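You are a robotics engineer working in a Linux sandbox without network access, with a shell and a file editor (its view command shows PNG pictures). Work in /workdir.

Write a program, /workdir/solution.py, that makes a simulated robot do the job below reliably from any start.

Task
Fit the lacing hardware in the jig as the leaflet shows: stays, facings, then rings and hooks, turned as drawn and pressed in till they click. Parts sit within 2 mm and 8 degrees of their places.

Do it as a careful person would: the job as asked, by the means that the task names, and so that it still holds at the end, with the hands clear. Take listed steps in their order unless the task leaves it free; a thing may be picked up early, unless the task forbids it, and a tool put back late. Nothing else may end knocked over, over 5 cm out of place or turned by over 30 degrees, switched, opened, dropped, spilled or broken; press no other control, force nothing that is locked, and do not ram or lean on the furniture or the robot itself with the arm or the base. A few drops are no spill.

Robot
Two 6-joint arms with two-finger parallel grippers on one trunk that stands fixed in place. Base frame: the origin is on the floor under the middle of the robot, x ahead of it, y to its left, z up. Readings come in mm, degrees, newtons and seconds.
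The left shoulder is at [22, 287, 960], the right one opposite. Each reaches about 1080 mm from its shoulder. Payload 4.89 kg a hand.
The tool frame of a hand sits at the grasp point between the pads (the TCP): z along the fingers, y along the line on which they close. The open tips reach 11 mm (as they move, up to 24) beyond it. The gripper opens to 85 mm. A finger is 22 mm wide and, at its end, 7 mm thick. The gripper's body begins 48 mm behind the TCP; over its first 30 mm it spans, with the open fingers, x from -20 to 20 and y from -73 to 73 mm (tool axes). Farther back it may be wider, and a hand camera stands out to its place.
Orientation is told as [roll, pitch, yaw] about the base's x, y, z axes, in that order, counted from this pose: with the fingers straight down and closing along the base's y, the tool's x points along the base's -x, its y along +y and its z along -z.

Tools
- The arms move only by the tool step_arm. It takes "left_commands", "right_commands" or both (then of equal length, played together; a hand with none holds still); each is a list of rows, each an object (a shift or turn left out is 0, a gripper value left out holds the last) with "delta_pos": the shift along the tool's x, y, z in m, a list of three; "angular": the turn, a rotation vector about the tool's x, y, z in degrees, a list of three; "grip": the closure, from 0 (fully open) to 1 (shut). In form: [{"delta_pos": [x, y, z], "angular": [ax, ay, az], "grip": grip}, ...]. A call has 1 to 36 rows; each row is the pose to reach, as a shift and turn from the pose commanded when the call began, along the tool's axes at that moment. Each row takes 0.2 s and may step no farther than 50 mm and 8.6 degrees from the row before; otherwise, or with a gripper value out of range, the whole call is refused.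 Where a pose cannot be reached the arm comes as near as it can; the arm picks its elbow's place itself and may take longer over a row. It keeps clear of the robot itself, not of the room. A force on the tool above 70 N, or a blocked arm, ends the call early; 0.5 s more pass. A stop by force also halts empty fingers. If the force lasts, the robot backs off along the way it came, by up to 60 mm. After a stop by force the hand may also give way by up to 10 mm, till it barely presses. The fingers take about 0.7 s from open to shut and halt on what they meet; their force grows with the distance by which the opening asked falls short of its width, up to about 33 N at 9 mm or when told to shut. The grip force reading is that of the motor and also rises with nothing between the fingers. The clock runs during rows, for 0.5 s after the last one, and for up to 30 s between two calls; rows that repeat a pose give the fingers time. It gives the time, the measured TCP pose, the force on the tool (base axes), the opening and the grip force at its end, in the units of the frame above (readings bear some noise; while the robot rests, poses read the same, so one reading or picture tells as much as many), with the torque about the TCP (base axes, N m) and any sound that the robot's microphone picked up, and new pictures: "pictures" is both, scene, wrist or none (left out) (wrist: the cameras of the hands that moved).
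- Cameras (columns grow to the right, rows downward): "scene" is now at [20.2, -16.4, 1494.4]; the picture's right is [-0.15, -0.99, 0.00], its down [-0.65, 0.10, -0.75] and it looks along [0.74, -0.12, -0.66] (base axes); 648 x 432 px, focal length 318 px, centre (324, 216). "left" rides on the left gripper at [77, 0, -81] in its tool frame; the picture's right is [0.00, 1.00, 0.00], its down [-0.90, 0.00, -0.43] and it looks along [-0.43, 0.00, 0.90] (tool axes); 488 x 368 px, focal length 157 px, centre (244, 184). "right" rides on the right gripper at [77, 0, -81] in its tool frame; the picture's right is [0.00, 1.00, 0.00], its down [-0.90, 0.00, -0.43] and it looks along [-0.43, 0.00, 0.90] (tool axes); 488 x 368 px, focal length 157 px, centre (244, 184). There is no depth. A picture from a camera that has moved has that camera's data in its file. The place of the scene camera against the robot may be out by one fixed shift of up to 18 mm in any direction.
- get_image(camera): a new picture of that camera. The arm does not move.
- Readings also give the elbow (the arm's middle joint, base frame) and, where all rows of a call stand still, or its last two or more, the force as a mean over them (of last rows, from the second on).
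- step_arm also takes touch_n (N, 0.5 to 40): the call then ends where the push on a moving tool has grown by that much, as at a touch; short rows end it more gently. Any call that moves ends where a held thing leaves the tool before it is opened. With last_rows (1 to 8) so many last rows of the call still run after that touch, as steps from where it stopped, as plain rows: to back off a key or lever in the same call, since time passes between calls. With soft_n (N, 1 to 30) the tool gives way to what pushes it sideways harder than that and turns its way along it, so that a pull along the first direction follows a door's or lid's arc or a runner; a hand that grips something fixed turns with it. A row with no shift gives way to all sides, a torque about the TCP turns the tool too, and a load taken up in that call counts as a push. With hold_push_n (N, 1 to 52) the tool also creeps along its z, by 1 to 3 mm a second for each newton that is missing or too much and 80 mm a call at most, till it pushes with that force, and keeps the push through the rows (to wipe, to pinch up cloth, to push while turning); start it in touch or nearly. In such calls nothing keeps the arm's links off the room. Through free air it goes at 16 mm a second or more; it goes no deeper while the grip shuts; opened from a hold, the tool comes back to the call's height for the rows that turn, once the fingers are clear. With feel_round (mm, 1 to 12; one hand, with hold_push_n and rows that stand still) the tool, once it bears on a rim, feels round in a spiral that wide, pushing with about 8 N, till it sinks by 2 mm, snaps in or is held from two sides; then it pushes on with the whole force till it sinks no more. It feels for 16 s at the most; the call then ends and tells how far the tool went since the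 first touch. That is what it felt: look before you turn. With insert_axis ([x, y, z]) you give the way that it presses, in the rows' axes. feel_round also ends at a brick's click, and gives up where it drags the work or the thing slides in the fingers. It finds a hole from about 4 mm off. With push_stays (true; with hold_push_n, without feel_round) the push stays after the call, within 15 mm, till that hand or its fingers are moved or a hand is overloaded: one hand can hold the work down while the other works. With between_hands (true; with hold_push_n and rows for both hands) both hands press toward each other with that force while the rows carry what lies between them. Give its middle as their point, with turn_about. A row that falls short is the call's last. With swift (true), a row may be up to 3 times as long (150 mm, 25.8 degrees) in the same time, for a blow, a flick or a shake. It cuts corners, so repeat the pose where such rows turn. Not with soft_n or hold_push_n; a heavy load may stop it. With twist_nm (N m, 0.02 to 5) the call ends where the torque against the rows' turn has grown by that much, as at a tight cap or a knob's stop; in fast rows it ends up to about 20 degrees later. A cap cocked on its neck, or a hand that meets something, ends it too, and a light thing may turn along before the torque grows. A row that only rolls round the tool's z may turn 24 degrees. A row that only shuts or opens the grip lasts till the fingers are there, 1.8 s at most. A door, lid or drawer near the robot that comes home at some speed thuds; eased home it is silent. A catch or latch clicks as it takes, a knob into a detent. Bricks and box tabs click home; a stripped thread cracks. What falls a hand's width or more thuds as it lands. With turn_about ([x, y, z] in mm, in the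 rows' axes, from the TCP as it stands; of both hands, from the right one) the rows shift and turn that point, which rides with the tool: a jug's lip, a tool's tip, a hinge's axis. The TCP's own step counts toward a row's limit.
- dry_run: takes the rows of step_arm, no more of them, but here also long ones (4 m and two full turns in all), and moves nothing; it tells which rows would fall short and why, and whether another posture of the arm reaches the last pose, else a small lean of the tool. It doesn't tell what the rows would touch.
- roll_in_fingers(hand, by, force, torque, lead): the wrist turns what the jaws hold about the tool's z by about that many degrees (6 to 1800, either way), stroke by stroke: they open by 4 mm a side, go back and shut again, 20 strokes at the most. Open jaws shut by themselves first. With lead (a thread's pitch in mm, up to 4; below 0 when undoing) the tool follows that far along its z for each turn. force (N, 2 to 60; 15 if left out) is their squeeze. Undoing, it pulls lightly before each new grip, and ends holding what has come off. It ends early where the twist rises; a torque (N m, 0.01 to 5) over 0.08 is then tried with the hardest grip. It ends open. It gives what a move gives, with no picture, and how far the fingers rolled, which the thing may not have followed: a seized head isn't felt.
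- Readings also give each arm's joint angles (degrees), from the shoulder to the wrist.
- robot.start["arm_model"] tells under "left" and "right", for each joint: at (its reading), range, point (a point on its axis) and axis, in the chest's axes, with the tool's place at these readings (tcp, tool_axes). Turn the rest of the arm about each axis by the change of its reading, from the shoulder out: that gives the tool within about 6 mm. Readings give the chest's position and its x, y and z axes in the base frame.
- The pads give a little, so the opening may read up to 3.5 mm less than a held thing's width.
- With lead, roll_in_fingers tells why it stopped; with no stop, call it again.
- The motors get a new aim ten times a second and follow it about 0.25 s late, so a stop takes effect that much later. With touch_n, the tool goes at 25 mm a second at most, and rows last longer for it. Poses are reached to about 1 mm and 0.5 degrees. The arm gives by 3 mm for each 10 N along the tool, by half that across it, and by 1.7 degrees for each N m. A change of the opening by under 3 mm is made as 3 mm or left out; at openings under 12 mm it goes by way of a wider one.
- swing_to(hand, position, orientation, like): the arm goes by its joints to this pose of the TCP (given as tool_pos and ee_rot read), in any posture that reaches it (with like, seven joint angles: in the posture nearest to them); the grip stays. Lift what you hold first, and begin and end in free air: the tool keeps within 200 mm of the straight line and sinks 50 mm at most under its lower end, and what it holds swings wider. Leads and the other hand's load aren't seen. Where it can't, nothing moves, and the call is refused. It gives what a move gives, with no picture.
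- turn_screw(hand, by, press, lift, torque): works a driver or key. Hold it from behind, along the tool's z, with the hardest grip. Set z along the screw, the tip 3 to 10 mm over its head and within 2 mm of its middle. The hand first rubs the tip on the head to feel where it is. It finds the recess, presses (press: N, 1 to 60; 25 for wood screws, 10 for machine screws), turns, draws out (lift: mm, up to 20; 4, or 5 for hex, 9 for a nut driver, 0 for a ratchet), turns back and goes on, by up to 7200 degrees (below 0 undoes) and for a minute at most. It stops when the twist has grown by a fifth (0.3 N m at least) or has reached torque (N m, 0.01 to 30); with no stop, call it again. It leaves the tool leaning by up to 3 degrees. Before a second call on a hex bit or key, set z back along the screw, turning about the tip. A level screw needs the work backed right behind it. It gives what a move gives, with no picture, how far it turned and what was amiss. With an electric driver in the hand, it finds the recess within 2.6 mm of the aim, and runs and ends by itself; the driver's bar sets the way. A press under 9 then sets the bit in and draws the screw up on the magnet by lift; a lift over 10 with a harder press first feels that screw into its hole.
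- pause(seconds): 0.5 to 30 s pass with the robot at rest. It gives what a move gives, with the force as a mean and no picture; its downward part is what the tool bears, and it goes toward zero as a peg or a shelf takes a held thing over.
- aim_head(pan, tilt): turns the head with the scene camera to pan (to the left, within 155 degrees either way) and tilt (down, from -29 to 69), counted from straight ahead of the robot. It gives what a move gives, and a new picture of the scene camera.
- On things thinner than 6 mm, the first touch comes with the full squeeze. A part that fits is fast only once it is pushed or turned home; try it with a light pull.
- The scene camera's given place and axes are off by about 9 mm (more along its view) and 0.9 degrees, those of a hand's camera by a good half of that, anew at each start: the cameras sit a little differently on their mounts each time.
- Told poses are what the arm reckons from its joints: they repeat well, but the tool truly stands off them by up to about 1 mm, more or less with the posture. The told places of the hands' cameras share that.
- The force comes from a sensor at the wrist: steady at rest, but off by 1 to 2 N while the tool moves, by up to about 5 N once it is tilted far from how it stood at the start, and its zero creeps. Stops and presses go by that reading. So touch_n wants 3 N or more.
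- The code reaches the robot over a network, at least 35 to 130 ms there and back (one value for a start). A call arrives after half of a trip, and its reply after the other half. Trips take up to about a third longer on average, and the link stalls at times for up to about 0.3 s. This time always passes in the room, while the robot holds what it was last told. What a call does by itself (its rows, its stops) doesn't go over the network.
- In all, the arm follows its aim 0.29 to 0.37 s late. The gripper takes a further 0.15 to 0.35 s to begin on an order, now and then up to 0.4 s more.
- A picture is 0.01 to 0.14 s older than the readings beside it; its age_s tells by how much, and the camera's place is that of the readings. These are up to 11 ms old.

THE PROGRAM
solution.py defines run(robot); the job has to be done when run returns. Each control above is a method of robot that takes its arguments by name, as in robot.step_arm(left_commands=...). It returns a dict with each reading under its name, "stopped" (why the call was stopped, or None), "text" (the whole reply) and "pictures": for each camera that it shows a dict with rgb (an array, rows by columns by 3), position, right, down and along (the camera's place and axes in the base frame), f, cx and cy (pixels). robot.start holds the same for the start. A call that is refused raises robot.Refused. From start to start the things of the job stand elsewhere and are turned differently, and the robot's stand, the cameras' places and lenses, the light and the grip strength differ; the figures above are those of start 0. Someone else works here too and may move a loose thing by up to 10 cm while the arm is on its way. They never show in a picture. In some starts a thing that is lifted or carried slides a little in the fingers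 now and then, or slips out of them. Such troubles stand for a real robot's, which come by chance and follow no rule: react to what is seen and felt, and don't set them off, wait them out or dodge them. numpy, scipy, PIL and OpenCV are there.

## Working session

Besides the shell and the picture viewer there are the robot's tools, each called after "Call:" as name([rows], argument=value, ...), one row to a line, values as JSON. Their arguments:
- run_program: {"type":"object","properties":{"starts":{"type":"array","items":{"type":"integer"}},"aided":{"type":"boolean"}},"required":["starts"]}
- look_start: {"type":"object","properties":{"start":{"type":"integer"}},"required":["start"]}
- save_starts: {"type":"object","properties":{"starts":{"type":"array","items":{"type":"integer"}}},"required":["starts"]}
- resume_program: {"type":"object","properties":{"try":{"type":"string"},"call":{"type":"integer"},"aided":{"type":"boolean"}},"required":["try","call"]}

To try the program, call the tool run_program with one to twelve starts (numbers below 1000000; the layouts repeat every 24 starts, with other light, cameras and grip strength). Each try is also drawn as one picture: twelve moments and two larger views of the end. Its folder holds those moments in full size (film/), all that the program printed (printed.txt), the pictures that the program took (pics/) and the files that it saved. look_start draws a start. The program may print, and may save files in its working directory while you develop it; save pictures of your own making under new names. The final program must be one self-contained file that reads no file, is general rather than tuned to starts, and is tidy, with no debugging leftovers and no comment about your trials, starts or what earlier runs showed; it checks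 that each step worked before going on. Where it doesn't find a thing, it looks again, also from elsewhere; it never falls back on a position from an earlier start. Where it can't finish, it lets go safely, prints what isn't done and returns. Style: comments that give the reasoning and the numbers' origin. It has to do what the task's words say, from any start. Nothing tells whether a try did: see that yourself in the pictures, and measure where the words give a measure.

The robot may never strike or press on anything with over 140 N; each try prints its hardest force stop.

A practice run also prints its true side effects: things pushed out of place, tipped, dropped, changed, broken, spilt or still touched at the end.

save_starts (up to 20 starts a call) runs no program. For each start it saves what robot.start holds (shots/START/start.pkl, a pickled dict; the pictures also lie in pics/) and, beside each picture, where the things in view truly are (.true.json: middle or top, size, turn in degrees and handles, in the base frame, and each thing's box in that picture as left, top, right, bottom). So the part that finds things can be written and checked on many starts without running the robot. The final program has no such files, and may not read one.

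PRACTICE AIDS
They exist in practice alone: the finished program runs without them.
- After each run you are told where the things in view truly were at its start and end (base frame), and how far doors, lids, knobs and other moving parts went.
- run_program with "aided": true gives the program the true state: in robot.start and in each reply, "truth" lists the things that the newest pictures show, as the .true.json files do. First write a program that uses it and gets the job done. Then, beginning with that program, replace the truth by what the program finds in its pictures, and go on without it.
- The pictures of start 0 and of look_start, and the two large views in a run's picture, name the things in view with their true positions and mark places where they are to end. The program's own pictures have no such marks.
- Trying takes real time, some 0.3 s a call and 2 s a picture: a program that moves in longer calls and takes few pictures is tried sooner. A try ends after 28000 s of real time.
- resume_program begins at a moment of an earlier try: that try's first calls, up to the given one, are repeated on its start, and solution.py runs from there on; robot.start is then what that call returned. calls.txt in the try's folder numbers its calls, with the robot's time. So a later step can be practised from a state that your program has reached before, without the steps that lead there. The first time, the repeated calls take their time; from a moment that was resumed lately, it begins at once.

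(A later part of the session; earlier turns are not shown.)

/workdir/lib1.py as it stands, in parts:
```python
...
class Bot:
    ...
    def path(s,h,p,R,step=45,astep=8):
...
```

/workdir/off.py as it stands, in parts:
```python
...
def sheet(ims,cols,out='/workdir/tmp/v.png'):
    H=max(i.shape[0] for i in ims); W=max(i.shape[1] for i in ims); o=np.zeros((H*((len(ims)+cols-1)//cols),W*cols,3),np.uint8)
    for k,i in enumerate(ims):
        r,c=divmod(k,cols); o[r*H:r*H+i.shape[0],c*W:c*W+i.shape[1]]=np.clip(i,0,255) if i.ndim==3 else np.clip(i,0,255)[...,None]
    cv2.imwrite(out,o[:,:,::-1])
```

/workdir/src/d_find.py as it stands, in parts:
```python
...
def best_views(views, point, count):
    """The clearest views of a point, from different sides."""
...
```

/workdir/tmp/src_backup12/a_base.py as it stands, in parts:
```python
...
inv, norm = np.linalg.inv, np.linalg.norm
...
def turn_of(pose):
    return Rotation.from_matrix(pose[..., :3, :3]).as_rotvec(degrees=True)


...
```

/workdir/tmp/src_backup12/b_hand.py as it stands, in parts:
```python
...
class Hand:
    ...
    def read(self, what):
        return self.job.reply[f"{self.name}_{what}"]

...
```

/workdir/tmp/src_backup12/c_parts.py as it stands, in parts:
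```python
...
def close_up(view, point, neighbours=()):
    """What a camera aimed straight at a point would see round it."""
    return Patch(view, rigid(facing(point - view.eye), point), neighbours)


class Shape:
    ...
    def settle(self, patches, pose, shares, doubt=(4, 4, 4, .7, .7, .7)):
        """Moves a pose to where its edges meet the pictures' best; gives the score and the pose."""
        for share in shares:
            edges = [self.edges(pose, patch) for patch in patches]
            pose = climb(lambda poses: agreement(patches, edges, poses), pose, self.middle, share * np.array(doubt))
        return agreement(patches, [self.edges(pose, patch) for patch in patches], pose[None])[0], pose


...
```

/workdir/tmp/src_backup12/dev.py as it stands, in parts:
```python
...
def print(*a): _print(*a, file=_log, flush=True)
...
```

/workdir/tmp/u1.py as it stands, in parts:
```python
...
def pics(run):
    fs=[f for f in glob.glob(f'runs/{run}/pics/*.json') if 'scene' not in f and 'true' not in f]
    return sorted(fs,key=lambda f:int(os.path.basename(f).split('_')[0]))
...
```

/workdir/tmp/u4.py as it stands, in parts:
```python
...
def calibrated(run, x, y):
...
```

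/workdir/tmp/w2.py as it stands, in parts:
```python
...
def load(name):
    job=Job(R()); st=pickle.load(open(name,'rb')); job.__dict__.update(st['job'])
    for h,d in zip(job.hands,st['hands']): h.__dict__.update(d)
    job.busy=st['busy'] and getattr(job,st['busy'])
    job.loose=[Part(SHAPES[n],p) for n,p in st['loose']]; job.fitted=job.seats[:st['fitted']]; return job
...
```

View /workdir/tmp/v.png

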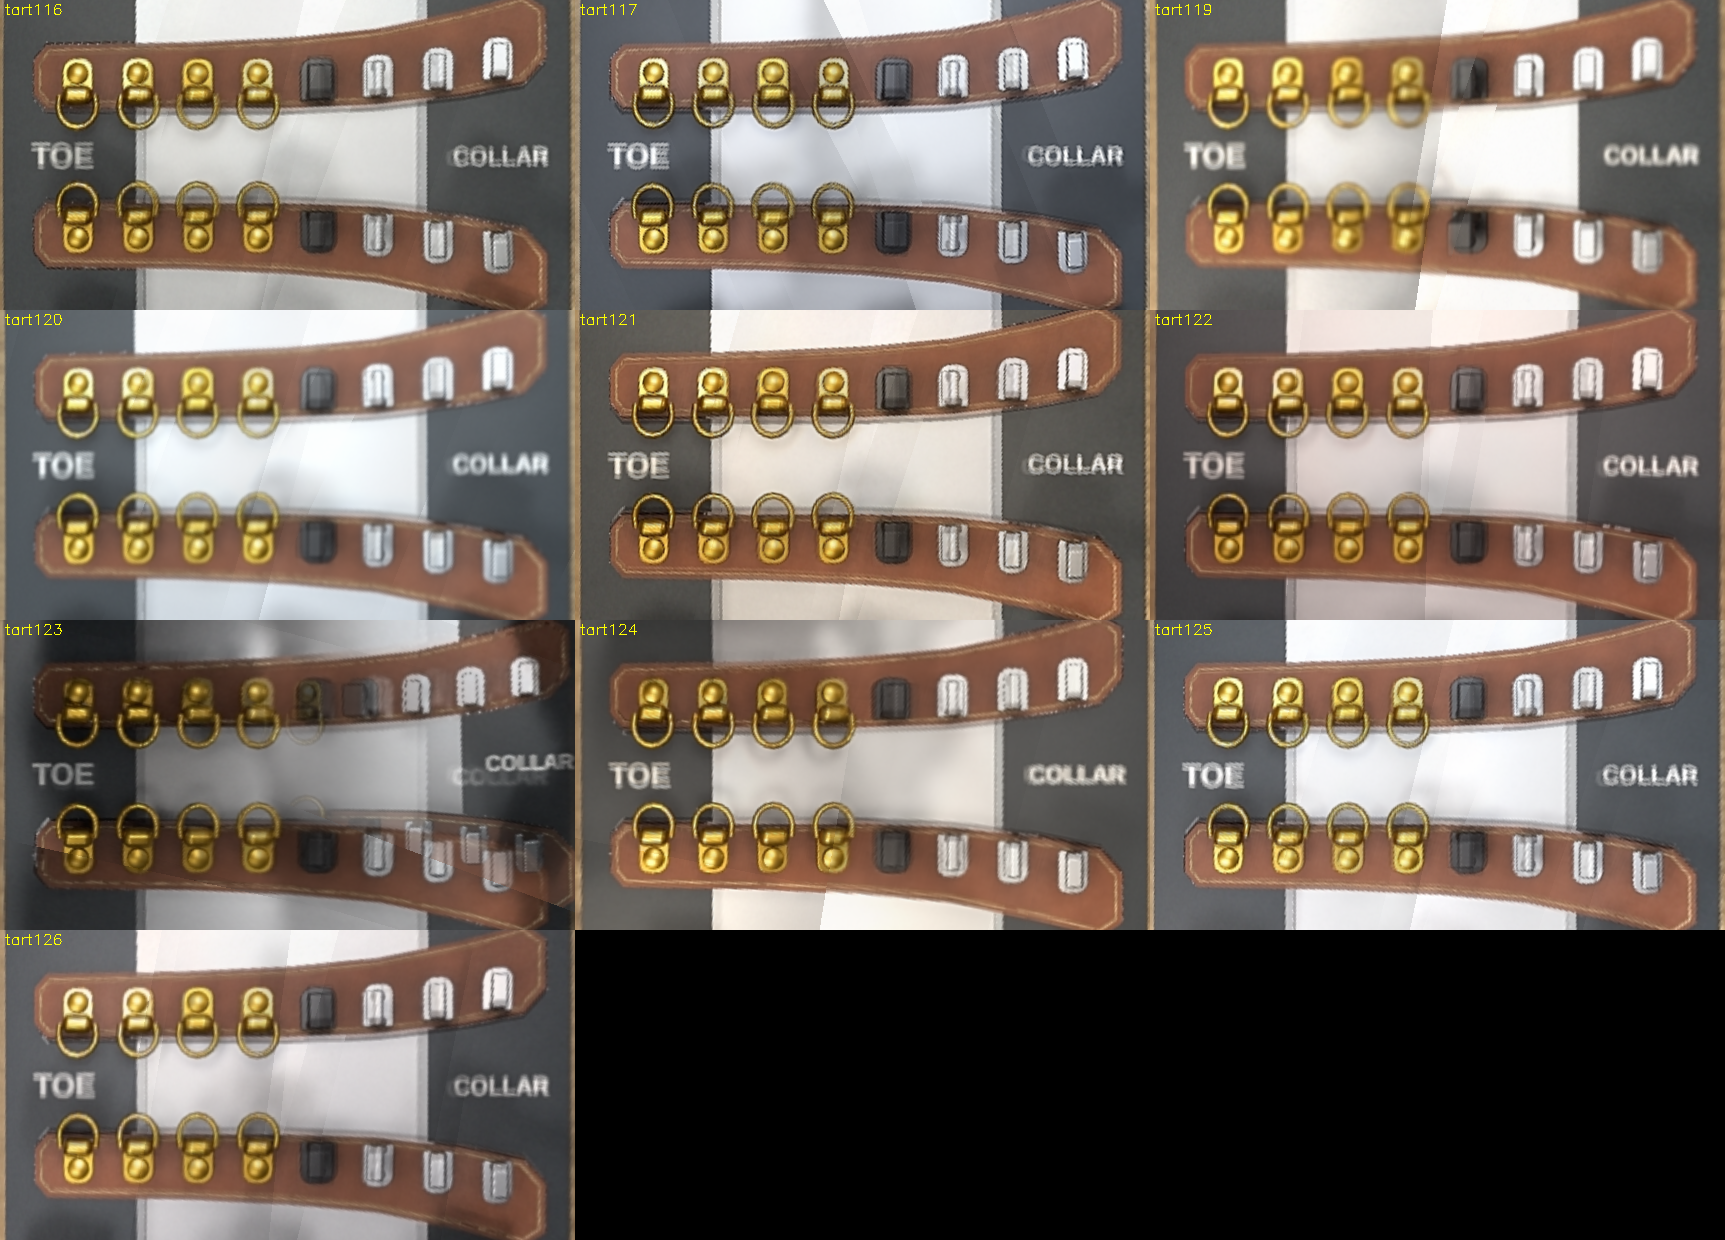

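View /workdir/runs/041_start123/film.png

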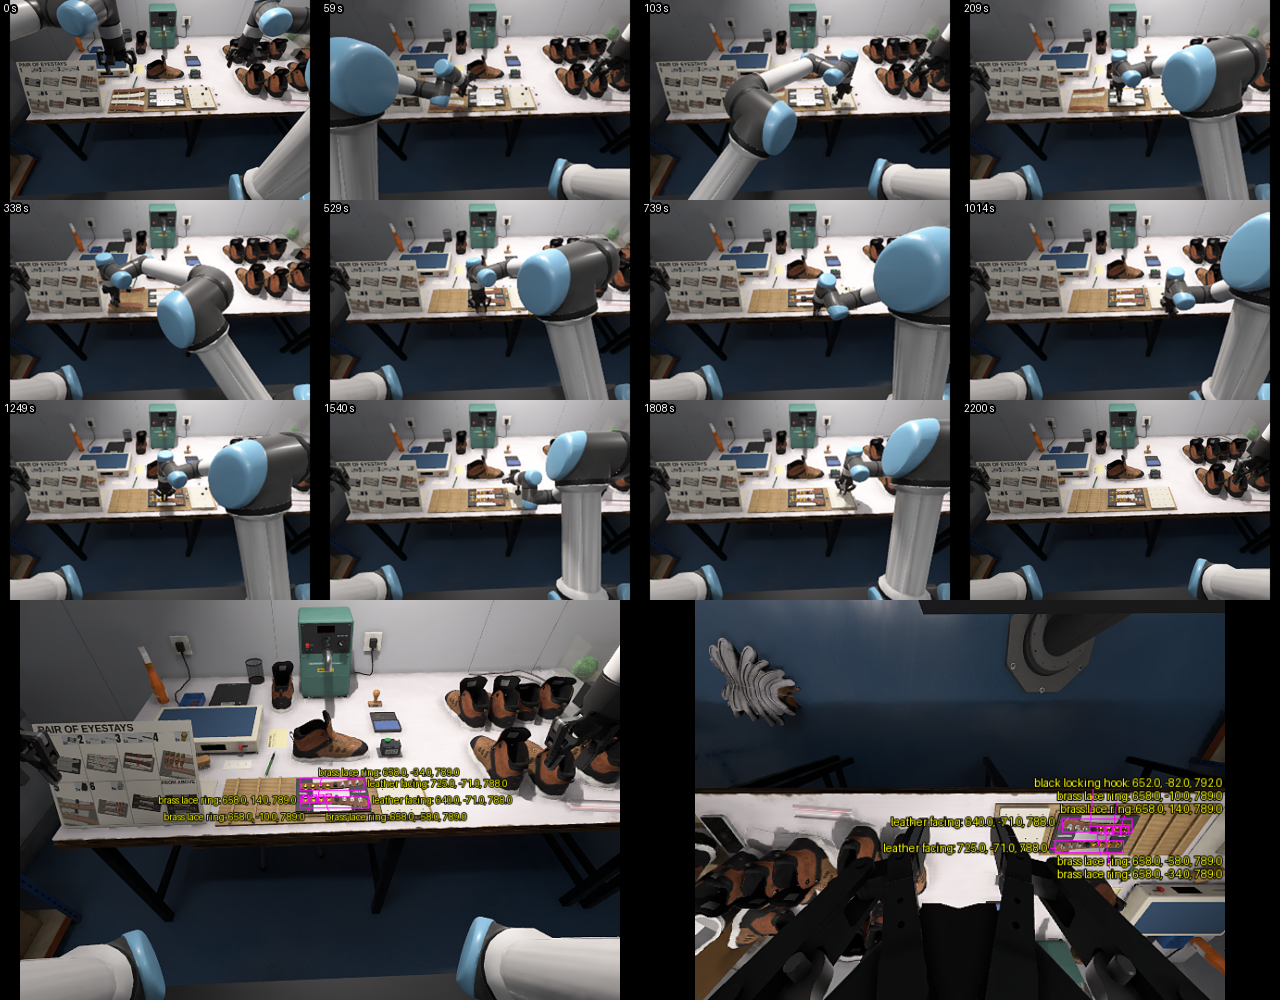

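View /workdir/runs/041_start124/film.png

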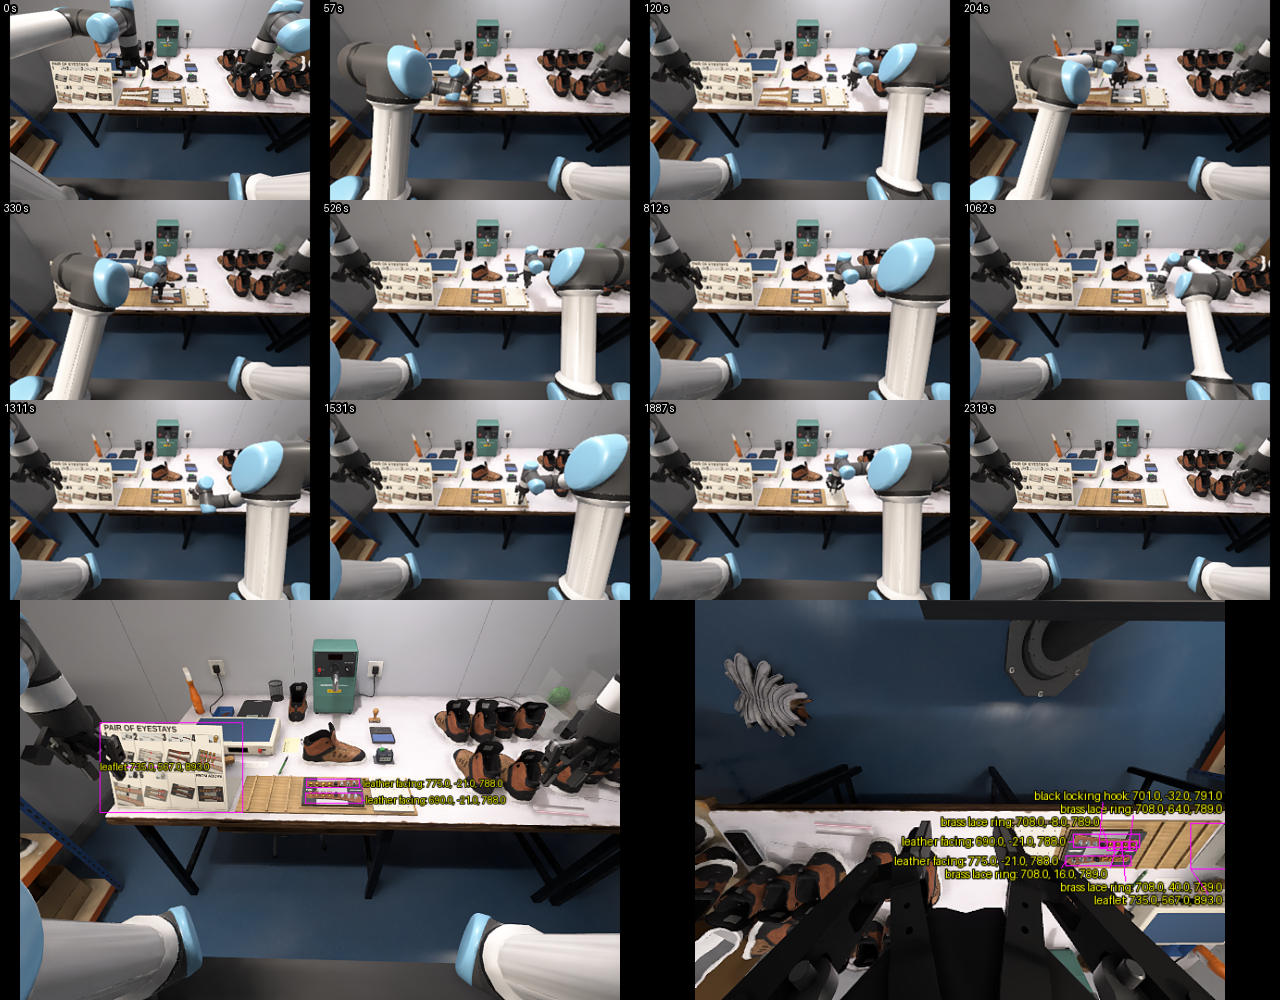

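Call:
save_starts(starts=[124])

```text
shots/124: start.pkl, pics/000_scene.true.json, pics/000_right.true.json, pics/000_left.true.json
```

```bash
cd /workdir && cat > tmp/u7.py <<'E'
from u4 import *
run='041_start123'
get = calibrated(run, 682, -70)
ns=[int(os.path.basename(f).split('_')[0]) for f in pics(run)[-6:]]
print([os.path.basename(f) for f in pics(run)[-6:]])
V=[get(n) for n in ns]
for seat in seats:
    patches=[close_up(v,seat.middle,[s for s in seats if s is not seat]) for v in best_views(V,seat.middle,3)]
    s,pose=seat.shape.settle(patches, seat.pose, [1, .5], (1, 1, 4, .7, .7, .7))
    print(seat.shape.name, seat.pose[:3,3].round(), (pose-seat.pose)[:3,3].round(1), turn_of(inv(seat.pose)@pose).round(0), round(s/seat.shape.sure,2))
ims=[cv2.resize(v.rgb,None,fx=1.2,fy=1.2) for v in V]
sheet(ims,3)
E
PYTHONPATH=$PYTHONPATH:.:tmp timeout 550 python3 tmp/u7.py; grep -c . runs/041_start123/calls.txt; grep -i -c "snap\|click" runs/041_start123/calls.txt; tail -5 runs/041_start123/calls.txt
```

```text
['751_right.json', '752_right.json', '753_right.json', '754_right.json', '755_right.json', '756_right.json']
ring [31. 84. 29.] [1.  0.1 0.3] [ 0.  2. -0.] 1.38
ring [-31.  84.  29.] [0.7 0.1 0.1] [ 2. -1.  1.] 1.55
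ring [31. 60. 29.] [0.8 0.1 0.1] [1. 3. 1.] 1.48
ring [-31.  60.  29.] [0.6 0.1 0.5] [ 1. -1.  1.] 1.5
ring [31. 36. 29.] [ 0.5  0.1 -0.1] [1. 2. 1.] 1.39
ring [-31.  36.  29.] [0.4 0.1 0.8] [-1. -1.  1.] 1.56
ring [31. 12. 29.] [0.6 0.1 0.3] [-1.  1.  0.] 1.44
ring [-31.  12.  29.] [0.5 0.1 0.7] [-0. -1.  0.] 1.54
black hook [ 31. -12.  29.] [ 0.2 -0.1 -0.1] [ 1.  1. -0.] 1.47
black hook [-31. -12.  29.] [0.4 0.2 0.4] [ 1.  0. -0.] 1.47
silver hook [ 32. -36.  29.] [ 0.2 -0.1  0.7] [ 0.  3. -2.] 1.99
silver hook [-32. -36.  29.] [0.6 0.1 1.5] [ 0. -3. -0.] 1.97
silver hook [ 35. -60.  29.] [ 0.3 -0.   0.4] [ 1. -0. -1.] 1.85
silver hook [-35. -60.  29.] [0.6 0.2 1.4] [-0. -2.  0.] 2.05
silver hook [ 39. -84.  29.] [-0.   0.1  0.7] [ 1. -4. -0.] 1.6
silver hook [-39. -84.  29.] [0.5 0.2 1.2] [-1.  3. -0.] 1.89
693
0
689 2186.8 s step_arm
690 2189.0 s step_arm
691 2191.5 s step_arm
692 2193.7 s step_arm
693 2199.7 s step_arm
```

View /workdir/tmp/v.png

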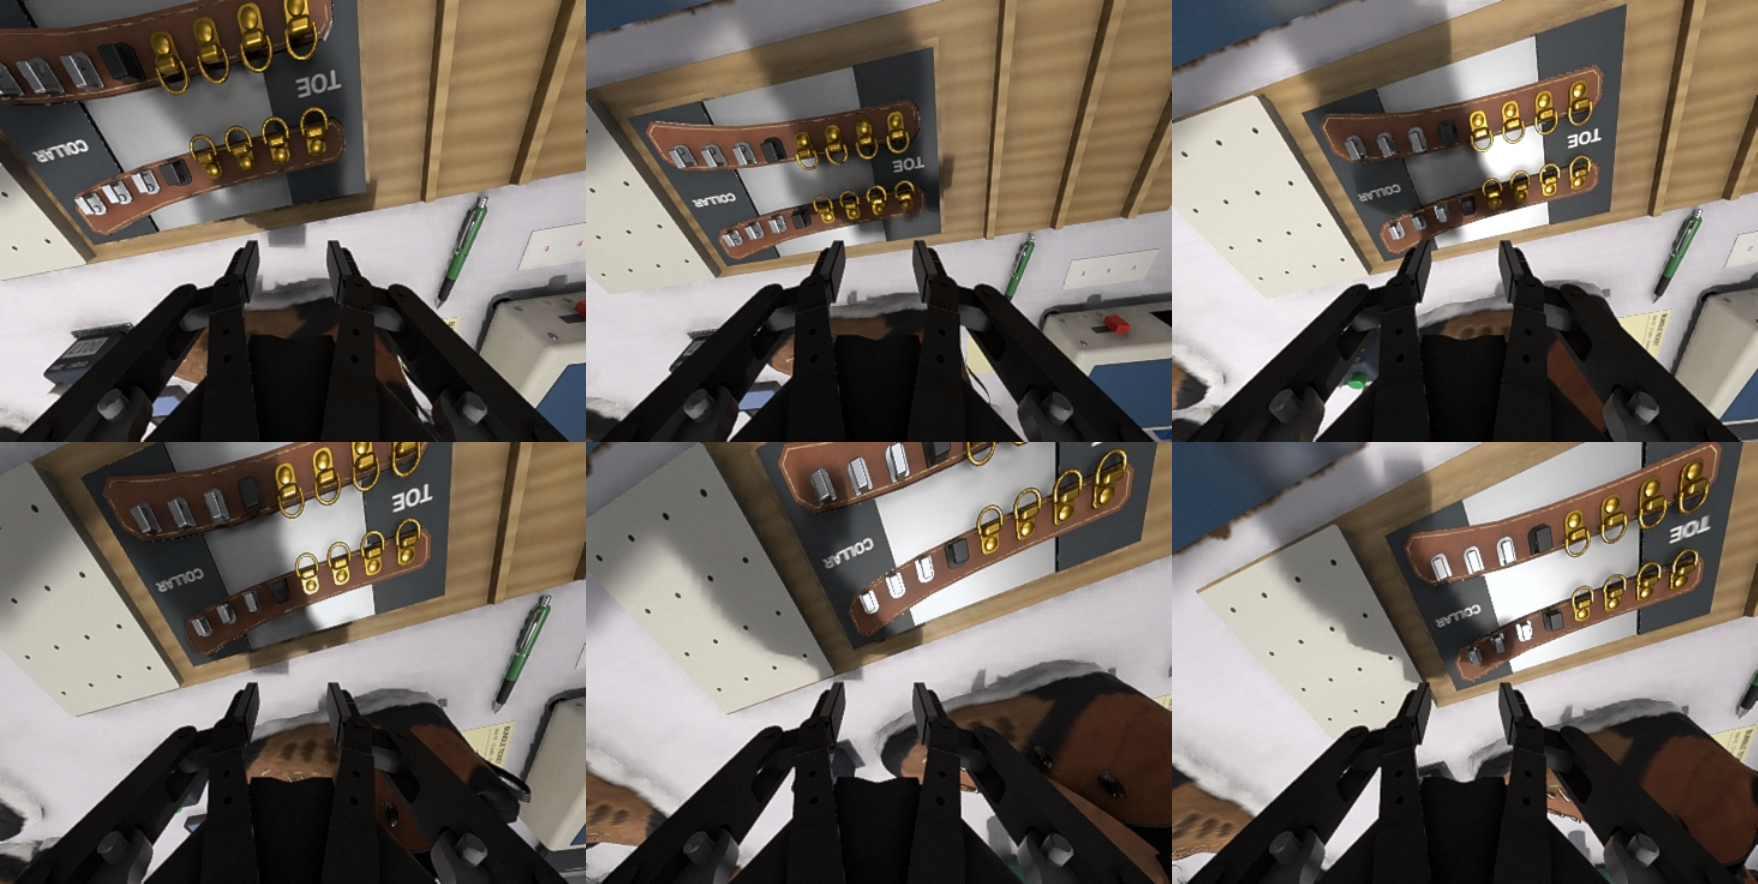

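```bash
cd /workdir && python3 - <<'E'
import json,glob
for f in glob.glob('shots/124/pics/*.true.json'):
    d=json.load(open(f))
    L=d if isinstance(d,list) else d.get('things',d)
    for t in (L if isinstance(L,list) else [L]):
        if 'leaflet' in json.dumps(t): print(f, json.dumps(t)[:400])
E
cat src/y_job.py | sed -n 1,330p
```

```text
# ------------------------------------------------------------------ the job

PROUD = 1.4  # how far a part stands above the leather till it is pressed in, as felt
WIDE = 50  # the opening between grasps; the gripper makes changes under 3 mm badly, so all go by way of it


class Job:
    """What is known of the bench, and the steps of the work."""

    def __init__(self, robot):
        self.robot, self.reply = robot, robot.start
        self.clicked, self.latched = False, 0  # whether the present part has clicked; how many are fast
        self.left, self.right = self.hands = Hand(self, "left"), Hand(self, "right")
        self.busy = None
        self.solids = np.concatenate([SOLIDS, KEEP_OUT])
        self.strips = [Strip(kind, side) for kind in STRIPS for side in (-1, 1)]
        # Loops and back walls face the middle of the jig. The leaflet's order: rings, black, silver.
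        self.seats = [Part(shape, shift(jig_holes(side, FACING_TOP)[k]) @ turn(Z * 90 * side))
                      for k, shape in enumerate(ROW) for side in (1, -1)]
        self.laid, self.fitted, self.loose = [], [], []
        self.failures, self.blanks, self.surveys = [], [], 0
        self.source = self.load = None  # where the held thing was taken from, and its points in the tool frame
        self.slid = rigid()  # the board's move on the bench since it was first found
        self.unsure = False  # whether something has gone amiss since the board was last looked at
        self.lost_at = None  # below the place where a part was last lost from the fingers
        self.steps, self.chance = 0, np.random.default_rng(0)  # steps spent on the present seat

    def whim(self, count=None):
        """Random costs. They grow with the steps that a seat takes, so that no vain plan is repeated for ever."""
        return self.chance.random(count) * min(6 * max(self.steps - 4, 0), 60)

    def listen(self):
        """A part snaps as it goes home, and pops if it is levered loose again."""
        heard = self.reply.get("heard") or ""
        self.clicked = "pop" not in heard and (self.clicked or "snap" in heard)
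        self.latched += heard.count("snap") - heard.count("pop")

    # ---- arms and cameras

    def make_way_for(self, hand):
        """Only one arm is over the board at a time."""
        if self.busy not in (None, hand):
            self.park(self.busy)
        self.busy = hand

    def park(self, hand):
        hand.travel(inv(hand.board) @ rigid(DOWN[:3, :3], (430, 480 * hand.mirror[1], 1120)))
        self.busy = None

    def leave(self):
        """Takes the arm that is at work out of the way."""
        for _ in range(3):
            try:
                self.make_way_for(None)
            except Trouble as trouble:
                self.back_off(trouble)

    def find_board(self, pan):
        """Finds the board roughly, with the head camera."""
        self.reply = self.reply if pan is None else self.robot.aim_head(pan=pan, tilt=45)
        picture = self.reply["pictures"]["scene"]
        camera = rigid(np.stack([picture[k] for k in ("right", "down", "along")], 1), picture["position"])
        guess = shift((750, 0, 760))  # the middle of the search: ahead, at bench height
        score, found = match_board([View(picture, inv(guess) @ camera)], self.strips, 400, range(-30, 31, 5))
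        if score < .42:
            raise Trouble("the work board is not in sight")
        for hand in self.hands:
            hand.board = guess @ found

    def prepare(self):
        """Lets each hand find the board exactly; if that fails, all begins anew with the head turned."""
        for pan in (None, 0, -25, 25):
            try:
                self.find_board(pan)
                self.park(self.left)
                self.right.calibrate(np.array([0, -150, TRAY_TOP + 5]))
                self.left.board = self.right.board
                self.left.calibrate(np.array([0, 0, JIG_FLOOR + 2]))
                self.left.opening = self.right.opening = WIDE
                return
            except Trouble as trouble:
                self.back_off(trouble)
                self.leave()
        raise Trouble("the work board is not to be found")

    def handy(self, point):
        """Both hands, the better one for a point first. The one at work stays as long as it reaches well."""
        def stretch(hand):
            far = norm((carry(hand.board, point) - SHOULDER * hand.mirror)[:2])
            return far if hand is not self.busy or far > 900 else 0

        return sorted(self.hands, key=stretch)

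    def look_down(self, target, distance, points=None):
        """A picture from above a place, by the hand that gets the best one."""
        target = np.array(target, float)
        target[2] = max(target[2], surface(target) - 2)
        offers = [(*hand.overhead(target, distance, target[None] if points is None else points), hand)
                  for hand in self.hands]
        _, pose, hand = min(offers, key=lambda offer: offer[0] + 12 * (offer[2] is not self.busy))
        if pose is None:
            raise Trouble("no camera can get above a place")
        return hand.look(pose)

    def sweep(self, xs, ys, distance):
        """Pictures from above a grid of places, row by row and to and fro."""
        views = []
        for row, y in enumerate(ys):
            for x in xs[::1 if row % 2 else -1]:
                try:
                    views.append(self.look_down((x, y, 30), distance))
                except Trouble as trouble:
                    print(f"no picture at {x:.0f}, {y:.0f}: {trouble}")
        if not views:
            raise Trouble("the cameras cannot get above the bench")
        return views

    def look_round(self):
        """After a mishap: follows the board, which is loose on the bench, and looks for stray parts on and near it.

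        Gives the move from the old board frame to the new.
        """
        tops = [max([JIG_FLOOR] + [strip.seat[2, 3] for strip in self.laid if strip.side == side]) for side in (-1, 1)]
        holes = np.vstack([TRAY_HOLES, jig_holes(-1, tops[0]), jig_holes(1, tops[1])])
        doubt = np.array([.001, .001, 3, 10, 10, .001])
        views = self.sweep((-50, 50), (40, -90, -220), 125)
        # The holes repeat every 24 to 45 mm, so the colours have the first word. They are good to about 10 mm.
        rough = match_board(views, self.strips, 120, np.arange(-15, 15.1, 1.5))[1]
        guesses = [rigid()] * int(norm(carry(rough, holes) - holes, axis=1).mean() < 15) + [rough]
        move, count = max((fit_holes(views, guess, holes, doubt, 8) for guess in guesses), key=lambda fit: fit[1])
        if count < 12 or norm(carry(move, holes) - holes, axis=1).max() < .8:  # less is the arms' own error
            move = rigid()
        for hand in self.hands:
            hand.board = hand.board @ move
        self.slid = self.slid @ move
        for thing in views + [part for part in self.loose if surface(part.middle) < BOARD_TOP]:
            thing.pose = inv(move) @ thing.pose
        self.spot(views, 10)
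        if self.lacking and self.lost_at is not None:
            self.inspect(self.lost_at)
        self.unsure, self.lost_at = False, None
        return inv(move)

    # ---- finding rings and hooks

    @property
    def parts(self):
        return self.loose + self.fitted

    def surplus(self, shape):
        """How many more parts of a kind are known than the two rows need."""
        return sum(part.shape is shape for part in self.parts) - 2 * ROW.count(shape)

    @property
    def lacking(self):
        return min(map(self.surplus, ROW)) < 0

    def others(self, part):
        return [other for other in self.parts if other is not part]

    def forget(self, part):
        self.loose = [other for other in self.loose if norm(other.middle - part.middle) > 7]

    def add(self, part):
        """Takes a part into the record, in place of any that was thought to lie there."""
        self.forget(part)
        self.loose.append(part)

    def spot(self, views, tries):
        """Adds the parts that views show and that we do not know yet; gives the spots left in doubt."""
        holes = np.vstack([HOLES] + [carry(strip.pose, strip.holes) for strip in self.strips])
        spots, busy = busy_map(views, holes)
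        # Lettering and rails make the jig and the rack busy too, and parts seldom get there.
        busy *= np.where((abs(spots[..., 0]) < 72) & (spots[..., 1] > -115) | (spots[..., 1] > 150), .6, 1)
        busy *= box_gap(spots, KEEP_OUT) > -8
        # A silver hook hardly shows against the tray, but it hides the hole that it stands in.
        seen = [find_holes(view, TRAY_HOLES, 2)[0] for view in views]
        for k, hole in enumerate(TRAY_HOLES):
            looks = [k in found for view, found in zip(views, seen) if clarity(view, hole) > .5]
            if looks and np.mean(looks) < .5:
                busy[norm(spots[..., :2] - hole[:2], axis=-1) < 2] += .4
        for blank in self.blanks:
            busy *= np.where(norm(spots - blank, axis=-1) < 10, .6, 1)

        def pass_over(part):
            busy[cKDTree(part.points[:, :2]).query(spots[..., :2], distance_upper_bound=7)[0] < 7] = 0

        for part in self.parts:
            pass_over(part)
        doubtful = []
        while self.lacking and busy.max() > .15 and len(doubtful) < tries:
            point = spots.reshape(-1, 3)[busy.argmax()]
            chosen = best_views(views, point, 3)
            part = recognise(chosen, point, self.parts, 11, 4)[0] if len(chosen) > 1 else None
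            # What looked like a part from afar but not from near by is only believed after another close look.
            known = [other.middle for other in self.parts] + self.blanks
            if part and all(norm(part.middle - place) > 7 for place in known):
                self.add(part)
                pass_over(part)
            else:
                part = None
                doubtful.append(point)
            busy[norm(spots - point, axis=-1) < (4 if part else 12)] = 0
        return doubtful

    def survey(self):
        """Looks the bench over for loose parts, each time from other places, and closely where in doubt."""
        if self.surveys % 2:
            views = self.sweep((-110, -30, 60, 150), (320, 200, 70, -70, -200, -330, -450), 120)
        else:
            views = self.sweep((-95, -20, 55, 125), (135, 0, -134, -268, -390), 120)
        self.surveys += 1
        self.loose = []
        doubtful = self.spot(views, 25)
        for part in self.loose.copy():  # from afar one kind of hook may pass for the other
            if self.lacking and self.surplus(part.shape) > 0:
                self.revisit(part)
        for point in doubtful[:3 * self.surveys + 3]:
            if self.lacking and all(norm(point - part.middle) > 12 for part in self.parts):
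                self.inspect(point)

    def revisit(self, part):
        """Looks closely at a known part before it is handled; it may have rolled or been moved."""
        self.forget(part)
        count = len(self.loose)
        shaded = surface(part.middle) < TRAY_TOP  # down beside the fixtures
        part = self.inspect(part.middle, part if shaded and self.troubles(part) < 3 else None)
        self.unsure |= len(self.loose) == count
        return part

    def inspect(self, point, known=None):
        """Close pictures of a spot till one pose of a part leads clearly; gives the part there, or None."""
        views, part = [], None
        while len(views) < (5 if part else 3):
            for hand in self.handy(point):
                try:
                    views.append(hand.look_at(point, 65, views))
                    break
                except Trouble as trouble:
                    print(f"no close picture: {trouble}")
            else:
                break
            if len(views) > 1:
                part, lead = recognise(views, point, self.parts, 10, 8, known)
                if part and norm(part.middle - point) < 7 and lead > 1.15:
                    break
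                point = part.middle if part else point
        if part is None or any(norm(part.middle - other.middle) < 7 for other in self.fitted):
            if surface(point) != TRAY_TOP:  # the tray has nothing that looks like a part
                self.blanks.append(point)
            self.spot(views, 4)
            return None
        self.add(part)
        return part

    # ---- handling

    def choose(self, planner, thing, *details):
        """The hand with the best plan, and that plan; the other hand is asked only if the first one's is poor."""
        offers = []
        for hand in self.handy(thing.pose[:3, 3]):
            way = planner(hand, thing, self.others(thing), *details)
            if way is not None:
                offers.append((way.cost + 10 * (hand is not self.busy), hand, way))
                if way.cost < 45:
                    break
        return min(offers, key=first) if offers else (np.inf, None, None)

    def reach_for(self, hand, way):
        """Goes in along the open fingers."""
        ready = way.tool @ shift(-20 * Z)
        hand.opening = way.opening
        hand.travel(shift(10 * Z) @ ready)
        hand.move(ready, stride=5, rest=1)
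        hand.creep(way.tool)
        if hand.gap_to(way.tool) > 2.5:
            raise Trouble("the fingers met something on their way in")

    def take(self, hand, way, thing, least, lift=13):
        """Grasps a thing and lifts it; the width between the fingers must be at least so much."""
        self.reach_for(hand, way)
        width = hand.pinch() if isinstance(thing, Part) else hand.grip(0)
        if not least < width < way.width + 3:
            raise Trouble(f"the fingers shut on {width:.1f} mm, not {way.width:.1f}")
        self.source, self.load = hand.pose, carry(inv(way.tool), thing.points[::8])
        hand.move(shift(lift * Z) @ hand.pose, stride=5)

    def let_go(self, hand, by=7):
        """Opens a little, draws back along the fingers, and opens wide only when clear."""
        self.source = None
        hand.grip(max(hand.read("width") + by, 14))
        hand.move(hand.pose @ shift(-22 * Z), stride=6)
        hand.opening = WIDE

    def attempt(self, hand, way, action, *details):
        """Does a thing with a planned grasp. If that fails, what is still held goes back where it came from."""
        try:
            action(hand, way, *details)
        except Trouble as trouble:
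            print(f"trying again: {trouble}")
            self.failures.append(way.tool)
            self.unsure = True
            try:
                if self.source is not None and hand.holds_something() and not self.clicked:
                    hand.travel(shift(12 * Z) @ self.source, self.load)
                    hand.creep(self.source)
            finally:
                tips = carry(hand.pose, 23 * Z)
                self.lost_at = np.r_[tips[:2], surface(tips) + 8]
                self.let_go(hand)

    def back_off(self, trouble):
        """After a failed step: draws the hand back if it is down among the parts."""
        print(f"trying again: {trouble}")
        self.unsure = True
        if self.busy and self.busy.pose[2, 3] < 200:
            with contextlib.suppress(Trouble):
                self.busy.move(shift(15 * Z) @ self.busy.pose @ shift(-20 * Z), stride=10)
            self.busy.opening = WIDE

    # ---- stays and facings

    def sight(self, strip):
        """Looks for a strip within 40 mm of where it is thought to be; tells whether it is there."""
        views = [self.look_down(carry(strip.pose, np.array([7 * strip.side, y, 0])), 135, strip.points[::12])
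                 for y in (45, -45)]
        level = shift(strip.pose[:3, 3]) @ turn(Z * bearing(strip.pose[:3, 0]))
        guesses = (shift(np.array([-9, 0, 9])[:, None, None] * Z) @ level
```

```bash
cd /workdir && python3 - <<'E'
import cv2,glob,numpy as np,re
for d in sorted(glob.glob('runs/04[01]_start*')):
    fs=sorted(glob.glob(d+'/film/*.png')); print(d, cv2.imread(fs[0]).shape, 'aim_head' in open(d+'/calls.txt').read())
fs=sorted(glob.glob('runs/041_start124/film/*.png'))
ims=[cv2.imread(f) for f in fs]; h,w=ims[0].shape[:2]; s=w/300
x0,x1,y0,y1=[int(v*s) for v in (25,125,50,120)]
t=[]
for f,im in zip(fs,ims):
    c=cv2.resize(im[y0:y1,x0:x1],(440,308),interpolation=cv2.INTER_CUBIC); cv2.putText(c,f.split('/')[-1],(4,16),0,.55,(0,255,255),1); t.append(c)
cv2.imwrite('tmp/v.png',np.vstack([np.hstack(t[i:i+4]) for i in (0,4,8)]))
E
cat src/a_base.py | grep -n "KEEP_OUT" -B3 -A10 | sed -n 1,60p
```

```text
runs/040_start108 (400, 640, 3) False
runs/040_start109 (400, 640, 3) False
runs/040_start110 (400, 640, 3) False
runs/040_start111 (400, 640, 3) False
runs/040_start112 (400, 640, 3) False
runs/040_start113 (400, 640, 3) False
runs/040_start114 (400, 640, 3) False
runs/040_start115 (400, 640, 3) False
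runs/040_start22 (400, 640, 3) False
runs/040_start23 (400, 640, 3) False
runs/041_start116 (400, 640, 3) True
runs/041_start117 (400, 640, 3) False
runs/041_start119 (400, 640, 3) False
runs/041_start120 (400, 640, 3) False
runs/041_start121 (400, 640, 3) False
runs/041_start122 (400, 640, 3) False
runs/041_start123 (400, 640, 3) False
runs/041_start124 (400, 640, 3) False
runs/041_start125 (400, 640, 3) False
runs/041_start126 (400, 640, 3) False
120-              (203, 600, -280, 900, 75), (300, 600, -900, 900, 330), (-10, 600, -900, -520, 160),
121-              (-100, 600, 380, 900, 40), (40, 110, 380, 900, 200)]
122-LEAFLET_FOOT, LEAFLET_TOP = np.array([(-93, 380, 0), (57, 380, 267)])  # the near edge of the leaning card
123:SOLIDS, KEEP_OUT = (np.array([[(b[0], b[2], -50), (b[1], b[3], b[4])] for b in boxes], float)
124-                    for boxes in (FIXTURES, OTHER_WORK))
125-
126-HOLE_RIM = 3.9  # all holes are 4 to 5 mm wide, so this far out lies their bright rim
127-TRAY_HOLES = grid(-72 + 45 * np.arange(4), -165 - 36 * np.arange(4), [TRAY_TOP])
128-# A row has eight holes at 24 mm from TOE on, and bends outward toward the collar.
129-ROW_Y, ROW_BEND, ROW_X = 84 - 24 * np.arange(8), np.array([0, 0, 0, 0, .2, 1.5, 4.2, 8.25]), 31
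130-RACK_Y = 242
131-STRIP_OUTLINE = np.array([  # of a far strip, from the line of its first holes
132-    (-6.5, 102.2), (8.5, 102.2), (14.2, 97), (14.5, 67), (15.3, 36), (17.1, 0), (20.3, -34), (27.2, -67),
133-    (34.6, -95.5), (29, -104.2), (7.5, -104.2), (-1.4, -95.5), (-6.7, -67), (-10.7, -34), (-12.1, 0), (-12.1, 97)])
--
139-    """Distance from points to the things that are no part of the job."""
140-    edge = LEAFLET_TOP - LEAFLET_FOOT
141-    off = points - LEAFLET_FOOT - edge * np.clip((points - LEAFLET_FOOT) @ edge / (edge @ edge), 0, 1)[..., None]
142:    return np.minimum(box_gap(points, KEEP_OUT), norm(np.minimum(off, (np.inf, 0, np.inf)), axis=-1))
143-
144-
145-def row_holes(side):
146-    """A strip's holes in its own frame; side is -1 for the near row, 1 for the far."""
147-    return np.stack([side * ROW_BEND, ROW_Y, 0 * ROW_Y], -1)
148-
149-
150-def jig_holes(side, height):
151-    return row_holes(side) + (side * ROW_X, 0, height)
152-
```

View /workdir/tmp/v.png

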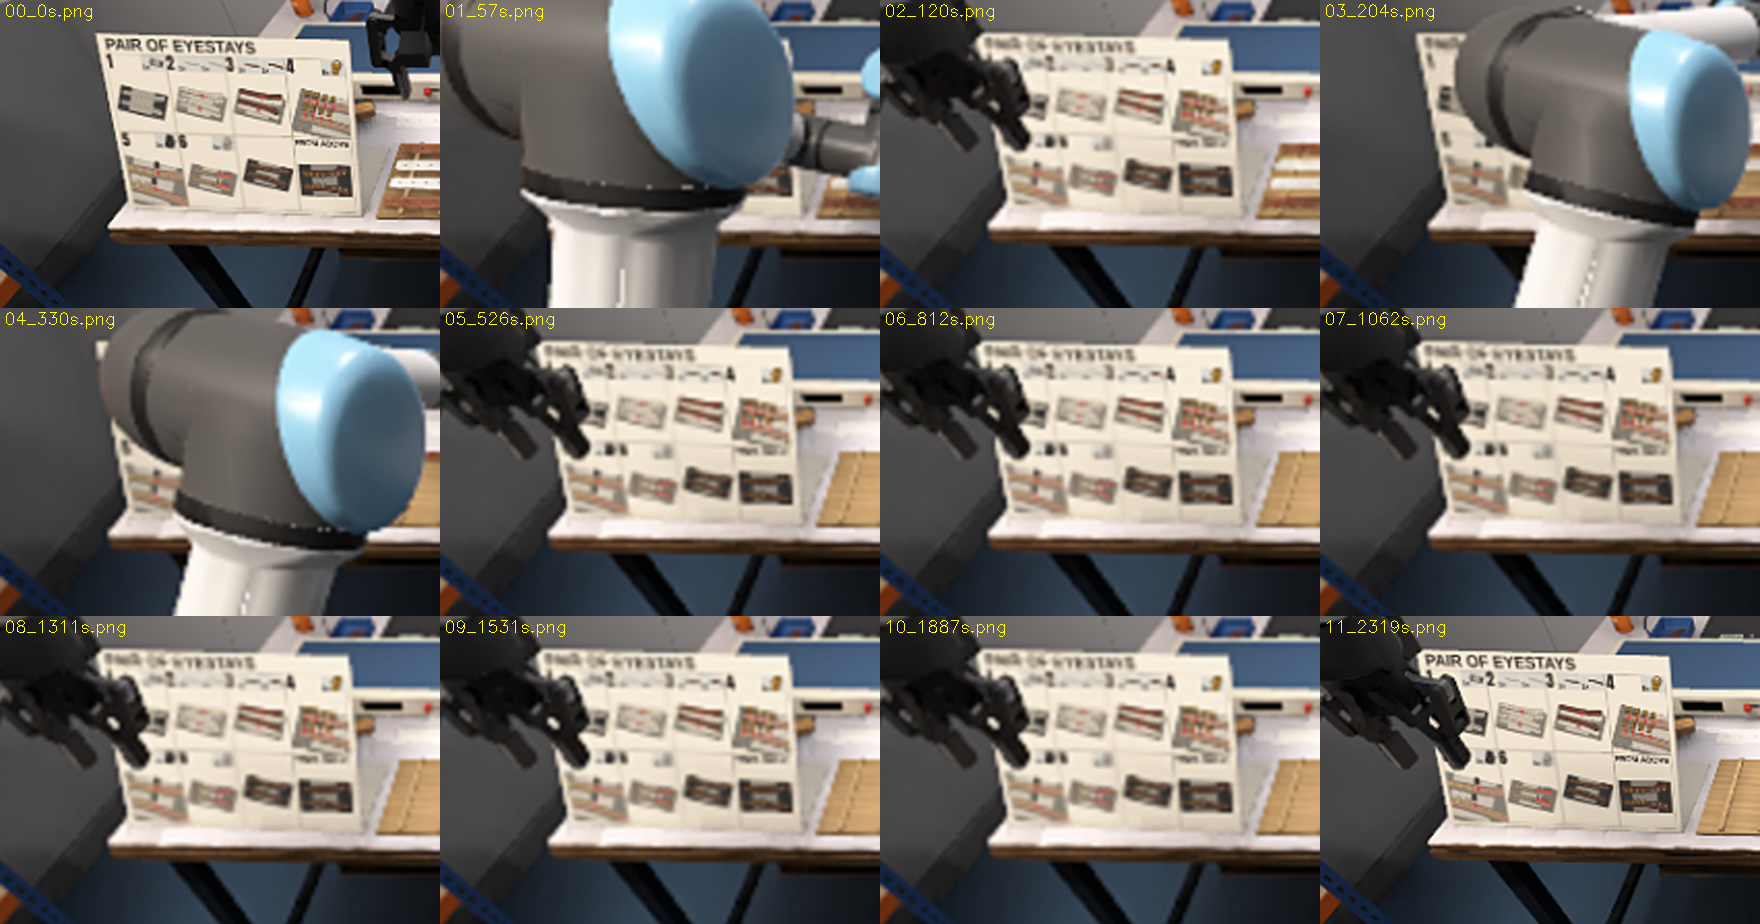

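```bash
cd /workdir && python3 - <<'E'
import cv2,glob,numpy as np
def g(f): return cv2.imread(f,0).astype(np.float32)
ref=g('runs/041_start124/film/00_0s.png'); s=640/300
fs=sorted(glob.glob('runs/041_start124/film/*.png'))
def sh(a,b,box):
    x0,x1,y0,y1=box
    A=cv2.resize(cv2.GaussianBlur(a,(0,0),1)[y0:y1,x0:x1],None,fx=8,fy=8,interpolation=cv2.INTER_CUBIC)
    B=cv2.resize(cv2.GaussianBlur(b,(0,0),1)[y0-5:y1+5,x0-5:x1+5],None,fx=8,fy=8,interpolation=cv2.INTER_CUBIC)
    r=cv2.matchTemplate(B,A,cv2.TM_CCOEFF_NORMED); _,m,_,p=cv2.minMaxLoc(r); return (p[0]-40)/8,(p[1]-40)/8,round(m,2)
for f in fs[1:]:
    b=g(f); print(f[-13:], 'leaflet right low',sh(ref,b,(190,224,168,206)),'right top',sh(ref,b,(185,222,124,165)),'table corner',sh(ref,b,(100,140,212,232)))
# first/last difference images of all ten
t=[]
for d in sorted(glob.glob('runs/041_start*')):
    fs=sorted(glob.glob(d+'/film/*.png')); a,b=g(fs[0]),g(fs[-1])
    im=np.dstack([a,b,b]).astype(np.uint8)[40:290]; cv2.putText(im,d[-8:],(4,16),0,.55,(0,255,255),1); t.append(im)
t+= [t[0]*0]*2
cv2.imwrite('tmp/v.png',np.vstack([np.hstack(t[i:i+3]) for i in (0,3,6,9)]))
E
```

```text
lm/01_57s.png leaflet right low (-0.625, -0.625, 0.21) right top (-5.0, 0.625, 0.39) table corner (-1.25, 5.0, 0.16)
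m/02_120s.png leaflet right low (0.0, 0.0, 0.98) right top (0.0, 0.0, 0.99) table corner (-0.25, 0.25, 1.0)
m/03_204s.png leaflet right low (-5.0, 5.0, 0.23) right top (-5.0, 5.0, 0.13) table corner (-0.25, 0.125, 1.0)
m/04_330s.png leaflet right low (2.625, -5.0, 0.16) right top (5.0, 5.0, 0.21) table corner (-0.25, 0.125, 0.99)
m/05_526s.png leaflet right low (0.0, 0.0, 0.98) right top (0.0, 0.0, 0.99) table corner (-0.25, 0.25, 1.0)
m/06_812s.png leaflet right low (0.0, 0.0, 0.98) right top (0.125, 0.0, 0.99) table corner (-0.25, 0.25, 1.0)
/07_1062s.png leaflet right low (0.0, 0.0, 0.98) right top (0.0, 0.0, 0.99) table corner (-0.25, 0.25, 1.0)
/08_1311s.png leaflet right low (0.0, 0.0, 0.98) right top (0.0, 0.0, 0.99) table corner (-0.25, 0.25, 1.0)
/09_1531s.png leaflet right low (0.0, 0.0, 0.98) right top (0.0, 0.0, 0.99) table corner (-0.25, 0.25, 1.0)
/10_1887s.png leaflet right low (0.0, 0.0, 0.98) right top (0.0, 0.0, 0.99) table corner (-0.25, 0.25, 1.0)
/11_2319s.png leaflet right low (0.0, 0.0, 0.99) right top (0.0, 0.0, 1.0) table corner (0.0, 0.0, 1.0)
```

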